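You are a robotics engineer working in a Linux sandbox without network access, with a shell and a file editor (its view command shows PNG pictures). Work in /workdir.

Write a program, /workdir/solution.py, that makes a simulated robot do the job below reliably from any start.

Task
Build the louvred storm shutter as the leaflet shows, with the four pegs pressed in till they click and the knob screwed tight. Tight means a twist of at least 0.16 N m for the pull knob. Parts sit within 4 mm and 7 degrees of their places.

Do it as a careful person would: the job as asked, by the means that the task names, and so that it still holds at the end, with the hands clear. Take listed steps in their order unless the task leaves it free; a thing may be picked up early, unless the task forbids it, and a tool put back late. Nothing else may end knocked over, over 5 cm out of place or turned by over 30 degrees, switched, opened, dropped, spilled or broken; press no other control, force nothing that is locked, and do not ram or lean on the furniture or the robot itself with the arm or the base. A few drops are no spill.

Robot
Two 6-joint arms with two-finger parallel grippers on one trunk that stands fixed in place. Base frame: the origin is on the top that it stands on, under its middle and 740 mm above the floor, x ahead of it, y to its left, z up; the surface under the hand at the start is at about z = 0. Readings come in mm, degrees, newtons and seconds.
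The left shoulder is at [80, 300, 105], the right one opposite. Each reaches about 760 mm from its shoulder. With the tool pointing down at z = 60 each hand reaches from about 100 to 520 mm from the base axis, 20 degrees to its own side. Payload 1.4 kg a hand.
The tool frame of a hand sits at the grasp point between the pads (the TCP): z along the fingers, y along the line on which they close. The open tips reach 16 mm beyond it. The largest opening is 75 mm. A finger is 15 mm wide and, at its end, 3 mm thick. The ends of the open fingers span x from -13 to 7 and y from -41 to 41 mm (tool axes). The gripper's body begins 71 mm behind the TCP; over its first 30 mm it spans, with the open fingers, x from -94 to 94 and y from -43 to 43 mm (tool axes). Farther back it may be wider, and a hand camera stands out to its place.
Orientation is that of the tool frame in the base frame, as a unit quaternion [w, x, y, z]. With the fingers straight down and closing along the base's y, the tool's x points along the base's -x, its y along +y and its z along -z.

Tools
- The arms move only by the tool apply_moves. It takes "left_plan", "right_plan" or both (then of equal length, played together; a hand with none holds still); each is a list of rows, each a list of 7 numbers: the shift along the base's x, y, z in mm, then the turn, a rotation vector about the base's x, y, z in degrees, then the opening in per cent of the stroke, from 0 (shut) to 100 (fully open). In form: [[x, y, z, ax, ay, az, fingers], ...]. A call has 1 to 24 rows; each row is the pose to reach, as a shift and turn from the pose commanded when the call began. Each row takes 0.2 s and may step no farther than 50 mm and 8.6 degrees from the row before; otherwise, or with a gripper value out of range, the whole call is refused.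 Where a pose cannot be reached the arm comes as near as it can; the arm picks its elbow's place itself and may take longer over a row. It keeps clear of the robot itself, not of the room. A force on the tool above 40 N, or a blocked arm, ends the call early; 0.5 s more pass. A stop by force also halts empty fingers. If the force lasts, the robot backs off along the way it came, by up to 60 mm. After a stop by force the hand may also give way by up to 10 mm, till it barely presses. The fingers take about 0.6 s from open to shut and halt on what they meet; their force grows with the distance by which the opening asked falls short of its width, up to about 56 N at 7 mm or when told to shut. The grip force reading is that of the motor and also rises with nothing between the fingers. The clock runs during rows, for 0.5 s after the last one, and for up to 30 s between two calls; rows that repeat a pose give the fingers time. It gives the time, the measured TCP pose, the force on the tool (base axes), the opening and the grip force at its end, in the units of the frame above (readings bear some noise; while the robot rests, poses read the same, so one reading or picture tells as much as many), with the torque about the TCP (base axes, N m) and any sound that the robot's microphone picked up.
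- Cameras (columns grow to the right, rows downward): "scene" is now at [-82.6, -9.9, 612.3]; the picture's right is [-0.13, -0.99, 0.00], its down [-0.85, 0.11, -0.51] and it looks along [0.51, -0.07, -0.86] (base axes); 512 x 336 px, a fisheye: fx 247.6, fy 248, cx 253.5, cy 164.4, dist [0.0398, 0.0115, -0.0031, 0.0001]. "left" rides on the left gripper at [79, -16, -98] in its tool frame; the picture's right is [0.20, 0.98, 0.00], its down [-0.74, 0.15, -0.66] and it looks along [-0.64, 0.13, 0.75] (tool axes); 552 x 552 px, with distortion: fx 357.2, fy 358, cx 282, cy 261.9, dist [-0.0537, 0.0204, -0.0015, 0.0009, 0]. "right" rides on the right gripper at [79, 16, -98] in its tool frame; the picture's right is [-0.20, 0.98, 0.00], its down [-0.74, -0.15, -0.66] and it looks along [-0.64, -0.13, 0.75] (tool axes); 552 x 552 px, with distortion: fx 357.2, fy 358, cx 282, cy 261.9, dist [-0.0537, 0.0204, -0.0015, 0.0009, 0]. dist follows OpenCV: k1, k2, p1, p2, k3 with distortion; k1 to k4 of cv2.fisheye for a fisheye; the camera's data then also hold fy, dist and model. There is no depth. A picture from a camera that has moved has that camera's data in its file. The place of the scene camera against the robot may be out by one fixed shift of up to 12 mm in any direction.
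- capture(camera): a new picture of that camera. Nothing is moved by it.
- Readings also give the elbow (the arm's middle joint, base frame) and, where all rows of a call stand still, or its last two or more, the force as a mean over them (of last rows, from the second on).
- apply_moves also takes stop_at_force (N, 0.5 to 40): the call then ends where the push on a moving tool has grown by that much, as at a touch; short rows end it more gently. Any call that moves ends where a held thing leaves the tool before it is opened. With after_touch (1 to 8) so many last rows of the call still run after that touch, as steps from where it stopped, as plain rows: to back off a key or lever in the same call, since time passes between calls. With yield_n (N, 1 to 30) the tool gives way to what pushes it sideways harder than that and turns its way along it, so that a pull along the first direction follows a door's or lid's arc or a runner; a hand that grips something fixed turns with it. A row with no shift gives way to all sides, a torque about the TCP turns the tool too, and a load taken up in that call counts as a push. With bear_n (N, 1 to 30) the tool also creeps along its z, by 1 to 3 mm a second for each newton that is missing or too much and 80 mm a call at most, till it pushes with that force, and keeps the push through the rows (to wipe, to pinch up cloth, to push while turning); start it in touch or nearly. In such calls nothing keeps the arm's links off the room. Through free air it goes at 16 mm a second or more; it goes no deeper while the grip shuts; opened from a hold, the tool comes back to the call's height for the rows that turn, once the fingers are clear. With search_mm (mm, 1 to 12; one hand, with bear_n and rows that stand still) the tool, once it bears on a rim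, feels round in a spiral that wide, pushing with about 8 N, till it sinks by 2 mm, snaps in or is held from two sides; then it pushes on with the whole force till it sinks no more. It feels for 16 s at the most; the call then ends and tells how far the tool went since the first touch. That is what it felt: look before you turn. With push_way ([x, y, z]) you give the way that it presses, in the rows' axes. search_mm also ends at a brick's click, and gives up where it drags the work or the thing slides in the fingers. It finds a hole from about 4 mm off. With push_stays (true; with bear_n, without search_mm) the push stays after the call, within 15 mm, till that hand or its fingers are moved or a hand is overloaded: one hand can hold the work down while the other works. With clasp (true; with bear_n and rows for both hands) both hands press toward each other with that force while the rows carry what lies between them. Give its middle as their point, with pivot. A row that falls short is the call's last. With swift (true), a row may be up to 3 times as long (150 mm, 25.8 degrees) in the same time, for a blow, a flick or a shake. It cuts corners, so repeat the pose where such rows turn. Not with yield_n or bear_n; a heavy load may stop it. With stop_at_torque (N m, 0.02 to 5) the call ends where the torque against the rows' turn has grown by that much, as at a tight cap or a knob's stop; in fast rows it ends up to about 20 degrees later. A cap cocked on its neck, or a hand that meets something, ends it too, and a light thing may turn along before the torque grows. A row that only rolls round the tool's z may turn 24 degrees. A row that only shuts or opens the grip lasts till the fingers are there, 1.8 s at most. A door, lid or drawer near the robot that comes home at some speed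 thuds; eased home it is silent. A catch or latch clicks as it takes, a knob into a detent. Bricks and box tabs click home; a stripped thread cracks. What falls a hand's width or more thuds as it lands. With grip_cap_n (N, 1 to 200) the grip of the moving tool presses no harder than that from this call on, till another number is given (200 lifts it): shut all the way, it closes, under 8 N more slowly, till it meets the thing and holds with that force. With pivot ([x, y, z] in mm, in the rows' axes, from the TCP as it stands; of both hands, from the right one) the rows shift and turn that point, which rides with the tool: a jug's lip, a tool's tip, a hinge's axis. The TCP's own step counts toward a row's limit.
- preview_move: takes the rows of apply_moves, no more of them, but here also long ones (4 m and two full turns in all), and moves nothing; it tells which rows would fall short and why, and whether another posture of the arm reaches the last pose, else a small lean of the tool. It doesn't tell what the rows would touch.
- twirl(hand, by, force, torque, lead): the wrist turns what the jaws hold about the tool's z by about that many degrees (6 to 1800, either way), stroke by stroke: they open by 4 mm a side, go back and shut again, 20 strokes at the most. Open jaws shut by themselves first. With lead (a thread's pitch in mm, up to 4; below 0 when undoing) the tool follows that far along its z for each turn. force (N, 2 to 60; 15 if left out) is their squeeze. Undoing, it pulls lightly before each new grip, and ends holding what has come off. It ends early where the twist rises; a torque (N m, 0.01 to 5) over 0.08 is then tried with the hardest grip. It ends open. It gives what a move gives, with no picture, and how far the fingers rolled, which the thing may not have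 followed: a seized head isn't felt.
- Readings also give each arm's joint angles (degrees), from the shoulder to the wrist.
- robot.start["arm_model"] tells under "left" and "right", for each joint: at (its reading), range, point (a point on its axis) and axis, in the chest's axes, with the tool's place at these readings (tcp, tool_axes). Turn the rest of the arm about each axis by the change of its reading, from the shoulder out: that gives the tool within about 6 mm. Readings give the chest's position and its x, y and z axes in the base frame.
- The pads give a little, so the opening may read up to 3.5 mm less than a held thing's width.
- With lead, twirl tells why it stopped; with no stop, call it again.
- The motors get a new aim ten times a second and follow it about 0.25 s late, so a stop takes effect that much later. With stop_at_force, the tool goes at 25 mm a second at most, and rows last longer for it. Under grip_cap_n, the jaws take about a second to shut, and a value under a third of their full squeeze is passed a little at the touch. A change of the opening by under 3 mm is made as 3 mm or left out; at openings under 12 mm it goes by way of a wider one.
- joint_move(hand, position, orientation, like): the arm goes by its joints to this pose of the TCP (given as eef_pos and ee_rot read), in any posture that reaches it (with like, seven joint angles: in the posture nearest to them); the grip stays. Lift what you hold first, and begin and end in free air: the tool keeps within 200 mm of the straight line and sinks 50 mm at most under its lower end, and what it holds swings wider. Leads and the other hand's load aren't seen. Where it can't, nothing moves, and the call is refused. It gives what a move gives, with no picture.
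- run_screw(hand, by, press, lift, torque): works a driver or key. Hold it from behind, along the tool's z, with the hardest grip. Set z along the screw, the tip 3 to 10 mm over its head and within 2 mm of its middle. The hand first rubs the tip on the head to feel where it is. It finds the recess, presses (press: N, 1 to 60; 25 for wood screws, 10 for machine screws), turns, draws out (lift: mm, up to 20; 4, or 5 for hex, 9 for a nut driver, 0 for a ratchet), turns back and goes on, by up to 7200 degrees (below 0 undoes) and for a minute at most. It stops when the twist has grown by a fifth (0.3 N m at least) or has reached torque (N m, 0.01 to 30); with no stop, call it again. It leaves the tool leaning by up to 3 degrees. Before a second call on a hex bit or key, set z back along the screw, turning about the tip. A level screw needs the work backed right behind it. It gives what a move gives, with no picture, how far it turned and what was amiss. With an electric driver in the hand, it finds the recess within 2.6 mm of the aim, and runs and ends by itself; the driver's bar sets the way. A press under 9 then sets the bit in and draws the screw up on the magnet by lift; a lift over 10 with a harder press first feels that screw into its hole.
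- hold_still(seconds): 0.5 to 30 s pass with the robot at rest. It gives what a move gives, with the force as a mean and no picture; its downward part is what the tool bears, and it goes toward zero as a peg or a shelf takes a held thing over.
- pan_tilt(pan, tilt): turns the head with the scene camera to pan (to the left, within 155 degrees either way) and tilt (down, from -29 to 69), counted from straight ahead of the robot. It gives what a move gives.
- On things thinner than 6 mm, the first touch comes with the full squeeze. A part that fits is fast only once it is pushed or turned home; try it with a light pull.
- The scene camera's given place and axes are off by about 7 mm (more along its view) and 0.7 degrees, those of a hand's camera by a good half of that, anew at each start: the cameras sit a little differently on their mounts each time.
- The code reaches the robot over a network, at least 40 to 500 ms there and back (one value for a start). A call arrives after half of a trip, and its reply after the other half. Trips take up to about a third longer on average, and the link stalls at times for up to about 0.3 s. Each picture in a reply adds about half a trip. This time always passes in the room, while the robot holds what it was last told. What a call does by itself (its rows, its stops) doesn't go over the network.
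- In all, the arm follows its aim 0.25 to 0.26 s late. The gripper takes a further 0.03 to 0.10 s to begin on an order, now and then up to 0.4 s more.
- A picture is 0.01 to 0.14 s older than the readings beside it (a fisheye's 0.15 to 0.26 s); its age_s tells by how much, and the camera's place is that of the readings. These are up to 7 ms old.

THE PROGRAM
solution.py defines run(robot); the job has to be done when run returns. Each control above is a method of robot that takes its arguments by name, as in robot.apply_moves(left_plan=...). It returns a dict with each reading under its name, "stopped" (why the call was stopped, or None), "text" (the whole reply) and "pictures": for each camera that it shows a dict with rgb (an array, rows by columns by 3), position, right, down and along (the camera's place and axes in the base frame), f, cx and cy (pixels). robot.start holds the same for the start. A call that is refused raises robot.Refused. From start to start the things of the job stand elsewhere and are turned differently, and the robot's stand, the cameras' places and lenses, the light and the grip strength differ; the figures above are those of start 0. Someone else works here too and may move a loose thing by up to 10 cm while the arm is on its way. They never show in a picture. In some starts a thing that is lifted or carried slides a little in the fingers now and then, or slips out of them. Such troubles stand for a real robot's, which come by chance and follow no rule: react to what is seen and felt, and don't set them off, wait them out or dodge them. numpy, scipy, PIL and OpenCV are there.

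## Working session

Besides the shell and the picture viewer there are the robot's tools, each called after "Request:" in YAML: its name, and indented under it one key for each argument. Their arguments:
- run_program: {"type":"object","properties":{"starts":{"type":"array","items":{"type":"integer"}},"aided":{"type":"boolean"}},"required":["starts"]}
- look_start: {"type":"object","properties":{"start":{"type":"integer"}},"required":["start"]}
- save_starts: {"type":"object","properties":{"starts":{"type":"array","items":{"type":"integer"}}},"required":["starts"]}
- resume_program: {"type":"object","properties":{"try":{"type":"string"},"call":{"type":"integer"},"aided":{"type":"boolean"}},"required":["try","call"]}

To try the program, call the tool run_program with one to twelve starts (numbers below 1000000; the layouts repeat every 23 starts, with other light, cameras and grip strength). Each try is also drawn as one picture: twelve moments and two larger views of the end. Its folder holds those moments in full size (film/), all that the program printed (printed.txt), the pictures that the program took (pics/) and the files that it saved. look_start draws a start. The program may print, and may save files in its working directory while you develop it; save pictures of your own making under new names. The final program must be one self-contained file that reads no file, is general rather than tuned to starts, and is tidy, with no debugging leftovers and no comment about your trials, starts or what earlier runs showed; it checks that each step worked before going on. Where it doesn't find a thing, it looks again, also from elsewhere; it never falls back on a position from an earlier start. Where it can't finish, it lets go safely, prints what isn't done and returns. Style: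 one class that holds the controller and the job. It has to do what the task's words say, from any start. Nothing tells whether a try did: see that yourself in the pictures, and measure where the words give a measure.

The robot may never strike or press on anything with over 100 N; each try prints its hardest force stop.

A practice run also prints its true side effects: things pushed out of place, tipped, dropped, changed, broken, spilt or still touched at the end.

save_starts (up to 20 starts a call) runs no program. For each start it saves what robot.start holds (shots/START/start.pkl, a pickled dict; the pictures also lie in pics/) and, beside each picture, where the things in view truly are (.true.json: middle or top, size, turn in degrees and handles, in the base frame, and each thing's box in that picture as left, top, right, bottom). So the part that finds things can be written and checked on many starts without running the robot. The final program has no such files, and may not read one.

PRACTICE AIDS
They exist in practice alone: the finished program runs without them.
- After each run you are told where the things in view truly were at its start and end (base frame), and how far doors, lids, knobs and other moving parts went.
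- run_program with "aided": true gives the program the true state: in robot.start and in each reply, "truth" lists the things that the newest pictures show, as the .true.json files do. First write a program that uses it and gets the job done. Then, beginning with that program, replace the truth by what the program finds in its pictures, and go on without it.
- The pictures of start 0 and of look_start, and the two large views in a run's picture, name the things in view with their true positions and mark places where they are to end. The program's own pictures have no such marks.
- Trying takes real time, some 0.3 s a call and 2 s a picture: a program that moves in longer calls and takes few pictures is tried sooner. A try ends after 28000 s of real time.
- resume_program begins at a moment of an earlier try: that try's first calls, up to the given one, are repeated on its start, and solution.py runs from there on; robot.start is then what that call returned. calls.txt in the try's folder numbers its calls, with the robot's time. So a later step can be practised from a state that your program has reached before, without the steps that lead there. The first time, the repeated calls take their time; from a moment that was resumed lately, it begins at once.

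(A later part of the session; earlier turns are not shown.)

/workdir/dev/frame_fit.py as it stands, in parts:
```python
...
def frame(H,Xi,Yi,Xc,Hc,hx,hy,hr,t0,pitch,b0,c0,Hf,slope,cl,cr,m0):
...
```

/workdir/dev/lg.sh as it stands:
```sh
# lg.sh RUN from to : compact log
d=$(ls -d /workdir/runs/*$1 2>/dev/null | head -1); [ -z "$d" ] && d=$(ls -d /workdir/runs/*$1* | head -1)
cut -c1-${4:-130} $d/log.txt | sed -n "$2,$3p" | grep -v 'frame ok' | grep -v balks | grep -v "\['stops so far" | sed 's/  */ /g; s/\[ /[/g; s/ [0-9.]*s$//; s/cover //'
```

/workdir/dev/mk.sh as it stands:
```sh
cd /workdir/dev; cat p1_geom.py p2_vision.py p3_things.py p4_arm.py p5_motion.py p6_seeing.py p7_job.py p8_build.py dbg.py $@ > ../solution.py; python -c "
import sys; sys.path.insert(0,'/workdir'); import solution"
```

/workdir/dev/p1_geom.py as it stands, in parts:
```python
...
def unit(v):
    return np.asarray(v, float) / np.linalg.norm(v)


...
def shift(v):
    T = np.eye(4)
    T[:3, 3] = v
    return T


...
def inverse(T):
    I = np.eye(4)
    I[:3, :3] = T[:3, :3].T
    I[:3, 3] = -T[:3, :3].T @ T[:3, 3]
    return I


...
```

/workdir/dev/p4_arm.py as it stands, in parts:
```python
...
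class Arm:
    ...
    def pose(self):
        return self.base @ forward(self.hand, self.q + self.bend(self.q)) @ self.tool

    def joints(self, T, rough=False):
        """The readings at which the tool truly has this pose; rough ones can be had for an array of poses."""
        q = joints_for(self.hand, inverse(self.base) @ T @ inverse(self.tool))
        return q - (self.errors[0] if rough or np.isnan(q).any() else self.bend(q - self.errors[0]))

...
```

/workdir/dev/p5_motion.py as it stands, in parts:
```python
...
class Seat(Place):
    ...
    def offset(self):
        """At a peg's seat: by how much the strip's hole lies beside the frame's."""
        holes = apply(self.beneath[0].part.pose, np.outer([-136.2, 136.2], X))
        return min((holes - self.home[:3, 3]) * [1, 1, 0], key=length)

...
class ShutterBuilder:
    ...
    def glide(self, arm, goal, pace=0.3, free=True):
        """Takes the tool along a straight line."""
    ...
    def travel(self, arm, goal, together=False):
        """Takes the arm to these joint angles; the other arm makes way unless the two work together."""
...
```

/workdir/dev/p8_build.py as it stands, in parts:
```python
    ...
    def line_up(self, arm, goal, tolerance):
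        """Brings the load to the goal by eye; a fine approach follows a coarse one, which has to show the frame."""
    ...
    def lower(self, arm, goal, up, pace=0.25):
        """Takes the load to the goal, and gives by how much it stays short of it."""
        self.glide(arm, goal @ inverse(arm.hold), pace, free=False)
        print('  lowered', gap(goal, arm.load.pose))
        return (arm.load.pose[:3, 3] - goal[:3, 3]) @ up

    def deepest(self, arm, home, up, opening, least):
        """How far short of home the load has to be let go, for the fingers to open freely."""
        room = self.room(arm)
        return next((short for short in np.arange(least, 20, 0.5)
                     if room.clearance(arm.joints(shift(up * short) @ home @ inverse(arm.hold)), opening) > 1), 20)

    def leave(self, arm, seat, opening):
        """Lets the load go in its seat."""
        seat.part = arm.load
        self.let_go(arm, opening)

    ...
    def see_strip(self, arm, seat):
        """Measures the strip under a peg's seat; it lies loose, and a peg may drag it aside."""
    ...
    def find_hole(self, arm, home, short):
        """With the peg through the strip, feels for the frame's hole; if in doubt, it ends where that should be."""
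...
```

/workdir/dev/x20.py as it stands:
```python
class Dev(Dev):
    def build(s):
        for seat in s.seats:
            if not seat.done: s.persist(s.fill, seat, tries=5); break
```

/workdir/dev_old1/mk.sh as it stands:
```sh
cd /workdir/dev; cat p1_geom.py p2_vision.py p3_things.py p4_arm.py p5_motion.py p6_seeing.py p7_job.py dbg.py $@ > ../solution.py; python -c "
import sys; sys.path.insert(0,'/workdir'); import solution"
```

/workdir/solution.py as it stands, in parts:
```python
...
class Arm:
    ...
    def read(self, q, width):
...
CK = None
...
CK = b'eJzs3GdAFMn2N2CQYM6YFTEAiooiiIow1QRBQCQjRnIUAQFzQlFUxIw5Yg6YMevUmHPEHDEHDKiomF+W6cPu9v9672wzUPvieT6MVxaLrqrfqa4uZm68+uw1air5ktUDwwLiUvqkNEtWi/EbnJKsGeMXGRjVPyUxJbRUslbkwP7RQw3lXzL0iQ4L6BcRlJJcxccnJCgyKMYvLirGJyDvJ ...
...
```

```bash
cd /workdir/dev; sh lg.sh 043_start87 1 90 110 | grep -v "peg\* ok\|miss"
```

```text
peg 4 t1454 call1050
 #182 r strip ok n186 0.93/1.0 x1 d [-0.7 -0.3 0.1 -0. -0. 0.4]
 offset [0.61 0.41 -0. ]
 plan @[335. -744.]>R49>@[172. -586.]>R4>@[224. -408.] t1456
 #183 r peg ok n101 0.86/0.9 x1 d [-0.2 0.4 -0.3 -0.4 -1. 0.3]
 #184 r peg ok n111 0.90/0.9 x1 d [-0.3 -0.6 0.3 -0.2 -0. -0. ]
 plan @[330. -738.]>Rh>@[206. -572.]>R1>@[224. -408.] t1485
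 #187 r peg ok n106 0.90/0.9 x1 d [-4.4 -1.7 -0.4 -2.9 -3.7 0.7]
 plan @[203. -580.]>R3>@[224. -408.] t1502
 #188 r peg ok n51 0.89/0.9 x1 d [-1.6 -0.1 0. -0.5 -0.7 -0.5]
 #189 r peg ok n45 0.88/0.9 x1 d [-0.9 0.1 0.1 -0.1 -0. -0.3]
 plan @[217. -570.]>Rh>@[224. -408.] t1524
 #193 r strip ok n31 0.86/0.1 x1 d [0.5 -0. 0. -0. 0. 0.1]
 offset [1.26 0.41 -0. ]
 lowered [-0.1 0.02 1.16 -0.39 -0.09 0.32]
 lowered [-0.18 -0.25 0.12 0.22 -0.02 0.05]
 in hole 11.5 [0.44 0.21 10.91 0.39 -0.06 0.11]
 #198 r peg ok n39 0.81/0.8 x1 d [-0.3 -0.4 -0.4 -0.2 -1.3 -0.2]
 seated [-0.29 -0.39 9.57 -0.15 -1.27 -0. ]
 press with right 2.176198401315939 9.999999999999975 [0. -2.93 -4.31 0.05 0.02 -0. ]
 #199 r strip ok n75 1.00/1.0 x1 d [0. 0.7 0.1 0. -0.1 -0. ]
 offset [-0.02 0.66 -0. ]
 #200 r peg ok n47 0.90/0.9 x1 d [0.6 -0.7 0.1 -0. -0.3 -0.1]
 proud 9.724937322548811 [0.3 -1.02 9.72 -1.39 -1.12 89.72]
 width 14.3
 press 4 [-0.34 0.64 7.74 0.13 0.03 -0.05] [1.4, 0.0, 5.7]
 press 7 [-0.49 0.42 3.96 0.05 0.08 -0.07] [-0.8, -0.9, 6.6]
 press 10 [-0.54 -0. 2.07 0.08 0.17 -0.07] [-0.6, -0.6, 13.6]
 TEXT 1592.3 ['heard: snap']
 press 13 [-0.35 -0.09 -2.15 0.18 0.34 -0.07] [0.4, 0.6, 11.8]
 press 16 [-0.83 0.21 -3.15 0.18 0.34 -0.07] [1.9, -1.6, 19.3]
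 #201 r peg ok n39 0.81/0.9 x3 d [-0. -0. -0.7 -0.1 0.1 -0. ]
 seated [-0.01 -0.02 -0.71 -0.07 0.12 -0. ]
END t 1598.5
```

```bash
cd /workdir/dev; cat > x21.py <<'E'
class Dev(Dev):
    sab = 0
    def start_peg(s, arm, seat, goal):
        s.sab += 1
        if s.sab > 1: return super().start_peg(arm, seat, goal)
        peg, home = arm.load, seat.home @ inverse(seat.pose) @ goal
        s.travel(arm, arm.joints(shift(Z * 60) @ home @ inverse(arm.hold)))
        s.line_up(arm, shift(Z * 42) @ home, 8); s.see_strip(arm, seat); o = seat.offset()
        s.line_up(arm, shift(o + Z * 30) @ home, 1.2)
        s.lower(arm, shift(o + Z * 17) @ home, Z, 0.08)
        inw = unit((s.frame.pose[:3, 3] - home[:3, 3]) * [1, 0, 0])
        s.lower(arm, shift(inw * 16 + Z * 17) @ home, Z, 0.08)
        s.lower(arm, shift(inw * 16 + Z * 32) @ home, Z, 0.08)
        s.line_up(arm, shift(Z * 30) @ home, 1.2)
        s.find_hole(arm, home, s.deepest(arm, home, Z, 24, 8))
        s.leave(arm, seat, 28)
        peg.pose, below = shift(Z * 10) @ home, seat.beneath[0]
        below.part.pose = below.home
        s.glide(arm, shift(Z * 15) @ arm.pose() @ shift(-30 * Z), 0.4)
    def pecks(s, arm):
        p = super().pecks(arm)
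        if s.sab == 2: s.sab = 3; return np.vstack([[0, 10, 0], [0, 11, 0], p])
        return p
E
sh mk.sh ck_.py x20.py x21.py
```

```text
(no output)
```

Request:
resume_program:
  try: "041_start87"
  call: 1050

```text
start 87: the program ran to its end; ended at 1694 s after 329 calls; force stops 0; side effects: none; picture: runs/044_start87/film.png
truly, at the start (base frame, mm): louvre slat middle [215.0, 189.0, 29.0], turned -90.0 degrees; louvre slat middle [215.0, 158.0, 29.0], turned -90.0 degrees; louvre slat middle [215.0, 127.0, 29.0], turned -90.0 degrees; louvre slat middle [215.0, 96.0, 29.0], turned -90.0 degrees; louvre slat middle [215.0, 65.0, 29.0], turned -90.0 degrees; louvre slat middle [215.0, 34.0, 29.0], turned -90.0 degrees; louvre slat middle [215.0, 3.0, 29.0], turned -90.0 degrees; cover strip middle [320.0, -477.0, 14.0], turned 179.0 degrees; cover strip middle [590.0, -597.0, 6.0], turned 84.0 degrees; shutter peg middle [184.0, -574.0, 8.0], turned 123.0 degrees; shutter peg middle [227.0, -736.0, 8.0], turned 34.0 degrees; shutter peg middle [484.0, -425.0, 8.0], turned 58.0 degrees; pull knob middle [51.0, -536.0, 14.0], turned 81.0 degrees; shutter frame middle [313.0, -260.0, 30.0], turned -90.0 degrees; bead rest middle [360.0, -536.0, 7.0], turned -85.0 degrees; slat holder middle [215.0, 96.0, 11.0], turned -90.0 degrees
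truly, at the end (base frame, mm): louvre slat middle [313.0, -362.0, 23.0], turned -90.0 degrees; louvre slat middle [314.0, -328.0, 23.0], turned -90.0 degrees; louvre slat middle [313.0, -294.0, 23.0], turned -90.0 degrees; louvre slat middle [314.0, -260.0, 23.0], turned -90.0 degrees; louvre slat middle [313.0, -226.0, 23.0], turned -90.0 degrees; louvre slat middle [313.0, -192.0, 23.0], turned -90.0 degrees; louvre slat middle [312.0, -158.0, 23.0], turned -90.0 degrees; cover strip middle [401.0, -260.0, 48.0], turned -90.0 degrees; cover strip middle [224.0, -260.0, 48.0], turned 90.0 degrees; shutter peg middle [224.0, -396.0, 48.0], turned 141.0 degrees; shutter peg middle [223.0, -124.0, 49.0], turned 148.0 degrees; shutter peg middle [402.0, -396.0, 48.0], turned -132.0 degrees; shutter frame middle [313.0, -260.0, 30.0], turned -90.0 degrees; bead rest middle [363.0, -542.0, 7.0], turned -85.0 degrees; peg block middle [293.0, -645.0, 11.0], turned -90.0 degrees
peg 4 t1454 call1050
SETBACK the peg stands beside the strip
peg 4 t1578 call1218
END t 1693.2
```

```bash
cd /workdir/dev; sh lg.sh 044_start87 18 190 110 | grep -v "peg\* ok\|miss"
```

```text
 plan @[332. -738.]>Rh>@[206. -572.]>R1>@[224. -408.] t1481
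 #187 r peg ok n108 0.89/0.9 x1 d [-1.2 0.5 -0.2 -2.4 -1.9 -0.2]
 plan @[202. -571.]>R1>@[224. -408.] t1498
 #188 r peg ok n73 0.83/0.9 x1 d [-1.8 -1. -0.1 4. 3.4 -0.5]
 #189 r peg ok n61 0.76/0.9 x3 d [-0.7 0.6 -0.2 -0.2 -0.1 0.1]
 plan @[213. -563.]>Rh>@[224. -408.] t1515
 #193 r strip ok n65 0.76/0.9 x7 d [-0.1 0.7 -0.2 0. -0. 0.1]
 offset [0.73 1.11 -0. ]
 lowered [-1.6 -1.54 0.85 -0.62 0.48 0.07]
 lowered [-1.08 -0.73 0.33 -0.43 0.57 -0.03]
 lowered [0.7 -0.42 0.12 -0.01 0. 0.08]
 lowered [-0.16 -0.01 -0.27 0.14 0. -0.07]
 #199 r peg* NO n24 0.69/0.9 x4 d [0.1 -0.4 0.1 -0.4 -0.1 0. ]
 #199 r peg* NO n26 0.72/0.9 x15 d [0.3 -1.4 0.3 -2.5 -0.1 -0.7]
 in hole 12.5 [-0.03 -0.19 11.98 -0.25 -0.05 0.01]
 #200 r peg ok n51 0.88/0.9 x1 d [-2.4 -0.7 0.1 -0.1 -3.6 -0. ]
 seated [-2.37 -0.71 10.15 -0.01 -3.63 -0. ]
 press with right 2.204843614832932 9.999999999999975 [0. -2.93 -4.31 0.05 0.02 -0. ]
 #201 r strip NO n0 0.00/0.0 x2 d [0. 0. 0. -0. -0. 0.]
 #201 r strip ok n107 0.95/0.6 x1 d [7.5 0.4 0. -0. -0.1 3.4]
 offset [15.52 0.48 -0. ]
SETBACK the peg stands beside the strip
peg 4 t1578 call1218
 #202 r strip ok n85 0.93/0.5 x1 d [0.1 0.2 -0. 0. -0. 0. ]
 offset [15.71 0.71 -0. ]
 plan @[222. -409.]>R4>@[224. -408.] t1580
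 #203 r peg ok n34 0.64/0.5 x7 d [-0.9 2.3 -1.7 -3.6 -2.2 -2. ]
 #204 r peg ok n26 0.67/0.7 x3 d [-0.1 -0.1 0.1 0. -0.1 0.1]
 plan @[224. -406.]>Rh>@[224. -408.] t1606
 #208 r strip NO n19 0.63/0.2 x2 d [0.6 -0.3 0. -0. 0. 0.2]
 #208 r strip NO n16 0.64/0.0 x8 d [0.1 -0.1 0. -0. 0. 0.4]
 #208 r strip NO n19 0.66/0.2 x2 d [0.6 -0.3 0. -0. 0. 0.2]
 offset [15.71 0.71 -0. ]
 lowered [3.8 -1.84 9.51 -1.36 -1.51 0.29]
 lowered [0.49 -0.29 0.93 -0.25 -0.46 0.13]
 #211 r strip ok n35 0.83/1.0 x1 d [0.5 -1. 0. -0. 0. 0.3]
 offset [16.93 -0.21 -0. ]
 lowered [3.11 -0.84 8.98 -1.01 -0.8 0.59]
 lowered [-0.11 -0.36 -0.74 0.02 -0.24 0.06]
 #214 r strip ok n37 0.90/1.0 x1 d [-0.1 -0.1 0. -0. 0. 0. ]
 offset [16.91 -0.3 -0. ]
 lowered [0.81 0.23 0.36 0.05 -0.45 0.07]
 lowered [1. 0.45 1.78 -0. -0.34 0.17]
 in hole 8.0 [0.05 0.37 9.15 -0.02 -0.18 0.07]
 #218 r peg ok n41 0.87/0.9 x1 d [0.1 0.4 -0.4 -1.1 -0.6 -0. ]
 seated [0.05 0.37 9.64 -1.12 -0.57 -0. ]
 press with right 2.193888669187234 9.999999999999975 [0. -2.94 -4.31 0.04 0.02 -0. ]
 #219 r strip ok n72 0.99/0.9 x1 d [0.3 0. 0.2 0. -0.1 -0.3]
 offset [-0.38 -0. -0. ]
 #220 r peg ok n48 0.89/0.9 x1 d [0.3 -0.2 -0.1 -0.2 0.2 -0.1]
 proud 9.568749965600531 [0.34 0.15 9.57 -1.22 1. 104.92]
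 width 14.3
 press 4 [-0.03 0.69 7.11 0.1 0.17 0.25] [2.0, -1.6, 6.0]
 press 7 [0.03 0.72 3.76 0.1 0.17 0.26] [-0.1, -0.8, 8.8]
 press 10 [-0.05 0.05 2.45 0.05 0.08 0.06] [-0.4, 0.4, 12.1]
 TEXT 1687.1 ['heard: snap']
 press 13 [0.3 0.23 -1.92 0.19 0.11 0.09] [0.3, 0.7, 13.0]
 press 16 [0.37 0.55 -2.65 0.32 0.14 0.11] [2.0, -0.8, 21.4]
 #221 r peg ok n41 0.79/0.9 x5 d [0. -0.2 -0.8 0. 0.1 -0. ]
 seated [0.03 -0.2 -0.76 0. 0.09 -0. ]
END t 1693.2
```

```bash
cd /workdir/dev; for a in "85 560 581" "88 405 425" ; do set -- $a; echo "== $1"; sh lg.sh 041_start$1 $2 $3 100 | grep -v "peg\* ok\|miss" | tail -18; done;  for a in "87 537 542" "91 719 724" "94 278 283" "100 553 566" "94 204 209" "96 273 278" "84 284 296"; do set -- $a; echo "== $1"; sh lg.sh 041_start$1 $2 $3 100; done
```

```text
== 85
 lowered [0.55 0.63 2.11 0.48 -0.51 -0.22]
 in hole 8.0 [0.05 0.11 9.7 0.49 -0.3 -0.26]
 #171 r peg ok n31 0.67/0.6 x5 d [2.7 1.8 -1.5 0.2 0.1 -0.1]
 seated [2.66 1.77 8.46 0.24 0.14 -0. ]
 press with right 2.520785741892139 9.999999999999975 [0. -4.84 -4.1 0.23 -0.02 -0.01]
 #172 r peg NO n26 0.50/0.7 x2 d [0.7 -0.3 0.4 -0.1 -0.1 -0.1]
 proud 8.457196666114314 [2.67 1.75 8.46 0.15 0.25 -60.13]
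 width 14.5
 press 4 [0.54 0.78 5.59 0.23 0.27 0.19] [-0.8, -1.9, 5.8]
 press 7 [0.43 0.62 4.3 0.23 0.27 0.19] [1.1, 1.2, 11.4]
 press 10 [0.2 0.4 2.06 0.17 0.34 0.09] [-0.9, -0.3, 14.9]
 press 13 [0.51 0.69 2.06 0.24 0.27 0.19] [0.6, 1.1, 19.5]
 press 16 [0.67 0.53 1.54 0.11 0.26 0.07] [0.3, 0.5, 21.5]
 press 19 [-0.36 -0.59 0.24 -0.2 0.35 0.25] [0.1, 0.6, 24.5]
 press 22 [-0.35 -1.4 -1.62 -0.42 0.53 0.05] [-0.1, 0.0, 25.2]
 press 25 [-0.53 -1.8 -3.78 -0.43 0.52 0.15] [-0.5, 0.1, 29.4]
 press 28 [-0.34 -1.95 -5.94 -0.4 0.39 0.04] [-1.0, -0.8, 30.0]
SETBACK the peg has not clicked
== 88
 in hole 8.0 [0. 0.93 8.96 -0.4 -0. -0.05]
 #126 r peg NO n26 0.51/0.5 x5 d [-2.5 0.4 -0.5 0. -0.4 0.1]
 #127 r peg ok n35 0.78/1.0 x6 d [-2.7 1.1 -2.2 -1.4 -1.9 1.5]
 seated [-2.66 1.12 7.78 -1.46 -1.86 0. ]
 press with right 2.5159015195892804 0.0 [0. -5.85 -3.91 0.47 -0.05 -0.01]
 #128 r peg ok n32 0.71/0.7 x2 d [-0. -1.4 0.7 0.4 -0.5 -0. ]
 proud 8.446679280435205 [-2.69 -0.23 8.45 2.23 -2.37 -133.48]
 width 14.3
 press 4 [-0.49 0.51 3.56 0.1 0.49 0.17] [-0.3, 1.4, 5.5]
 press 7 [-0.52 0.23 -0.15 0. 0.52 0.17] [1.4, 1.2, 10.6]
 press 10 [-0.53 0.31 -0.59 0. 0.52 0.07] [3.2, -1.1, 16.1]
 press 13 [-0.07 0.79 -1.66 -0. 0.52 0.17] [1.3, -1.1, 17.2]
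 press 16 [-0.37 0.27 -3.09 0.03 0.61 0.07] [1.1, 0.0, 19.8]
 press 19 [-1.5 0.31 -5.25 0.01 0.92 0.08] [3.1, -0.9, 24.3]
 press 22 [-1.52 0.62 -6.22 0.14 0.99 0.08] [0.4, -0.1, 25.5]
 press 25 [-1.68 0.99 -8.1 0.07 1.11 0.18] [3.5, -1.3, 30.3]
SETBACK the peg has not clicked
== 87
 #164 r peg* ok n70 0.79/0.9 x4 d [-0.1 -0.8 -0.6 0.2 0.2 0. ]
 #165 r peg ok n79 0.83/0.9 x1 d [0.9 -0.4 0.4 -7.6 1.4 0.2]
 plan @[159. -581.]>R1>@[228. -136.] t1329
 #166 r peg ok n71 0.81/0.9 x1 d [-0.4 0.4 0. 2.5 -0.8 0.7]
 #167 r peg ok n73 0.91/0.9 x1 d [-0. -0.7 0.1 -0.2 -0.1 0.1]
SETBACK something is in the way of the right hand
== 91
 plan @[515. -320.]>R1>@[227. -184.] t2086
 #218 r peg ok n62 0.69/0.7 x7 d [-5. -1.5 -0.3 -1.4 2.5 1. ]
 #219 r peg ok n69 0.80/0.8 x1 d [0.7 -0.4 0.5 -0.1 -0.5 0.4]
SETBACK something is in the way of the right hand
== 94
 #94 r peg* ok n65 0.97/1.0 x1 d [0.4 -1.2 -1.1 0.3 0.1 -0. ]
 #95 r peg ok n65 0.82/0.9 x1 d [2.2 -3.7 0.5 -8.6 -1.4 0.9]
 plan @[131. -584.]>R1>@[409. -107.] t804
 #96 r peg ok n78 0.88/1.0 x1 d [-1.5 0.3 -0. 7.7 2.7 -0.1]
 #97 r peg ok n75 0.84/0.9 x1 d [-0.1 0.1 0. -0.4 -0. 0.1]
SETBACK something is in the way of the right hand
== 100
 #146 r peg NO n0 0.00/0.0 x7 d [0. 0. 0. 0. 0. 0.]
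 #146 r peg ok n97 0.81/0.8 x2 d [5.2 -1.6 1.2 -0.6 1.2 -2.4]
SETBACK the peg is not where it was
peg 4 t1199 call936
 #147 l strip ok n175 0.88/0.5 x1 d [-0.9 0.4 0.2 -0. -0. 0.5]
 offset before [0.71 -1.14 -0. ]
 plan @[342. -267.]>R31>@[412. -264.]>R2>@[218. 9.] t1210
 #148 r peg ok n33 0.85/0.9 x1 d [3.7 2.9 0.1 3.7 -0.8 -1.6]
 #149 r peg ok n31 0.84/0.9 x1 d [1.2 0.1 0.2 0. -0.1 0. ]
SETBACK something is in the way of the right hand
peg 4 t1229 call979
== 94
 #69 r strip ok n232 0.96/0.9 x1 d [-7.8 0.9 0.1 -0.1 -0.8 1.2]
 plan @[234. -469.]>R3>@[408. -243.] t592
 #70 r strip ok n190 0.86/0.4 x44 d [-14.7 -0.8 0.5 -0.4 -0.5 -0.5]
 #71 r strip ok n114 0.77/0.5 x45 d [7.4 0.1 -0.2 -2.2 -0.2 -0.3]
 closed to 0.0
SETBACK the right hand missed the strip
== 96
strip 2 t674 call433
 plan @[343. -515.]>R33>@[138. -686.]>R3>@[228. -250.] t674
 #85 r strip ok n182 0.63/0.4 x45 d [-6.8 -3.9 -0.8 -0.4 0.8 -0.2]
 #86 r strip ok n187 0.61/0.4 x46 d [-0.4 -0.1 -0.7 0.9 0. 0.1]
 closed to 11.1
SETBACK the right hand missed the strip
== 84
 lowered [0.48 0.02 1.24 0.26 -0.55 -0.14]
 lowered [0.98 2.04 1.15 0.23 -0.29 0.06]
 lowered [2.06 1.83 1.72 0.68 -0.67 -0.11]
 lowered [2.72 0.64 0.77 0.08 -0.85 0.51]
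 #90 r strip* ok n79 0.94/1.0 x1 d [0.1 -0. 1.2 0.6 -0.1 0. ]
 now [3.37 -0.76 2.51 0.16 -1.03 0.41] [43.71 44.52]
 #91 r strip NO n5 0.05/0.1 x3 d [-0.2 0.4 0. -0. -0. -0. ]
 #92 r strip ok n143 0.86/0.5 x1 d [5.5 2. 3.4 -0. 0.5 1.5]
 seated [2.03 -5.47 3.41 0.5 0.02 1.47]
SETBACK the strip is not in its seat
```

```bash
cd /workdir/dev; sh mk.sh; python -c "import ast;ast.parse(open('/workdir/solution.py').read())"; grep -c "^CK = None" ../solution.py; df -h /workdir | tail -1
```

```text
1
/dev/vda        252G   16G   66G  20% /
```

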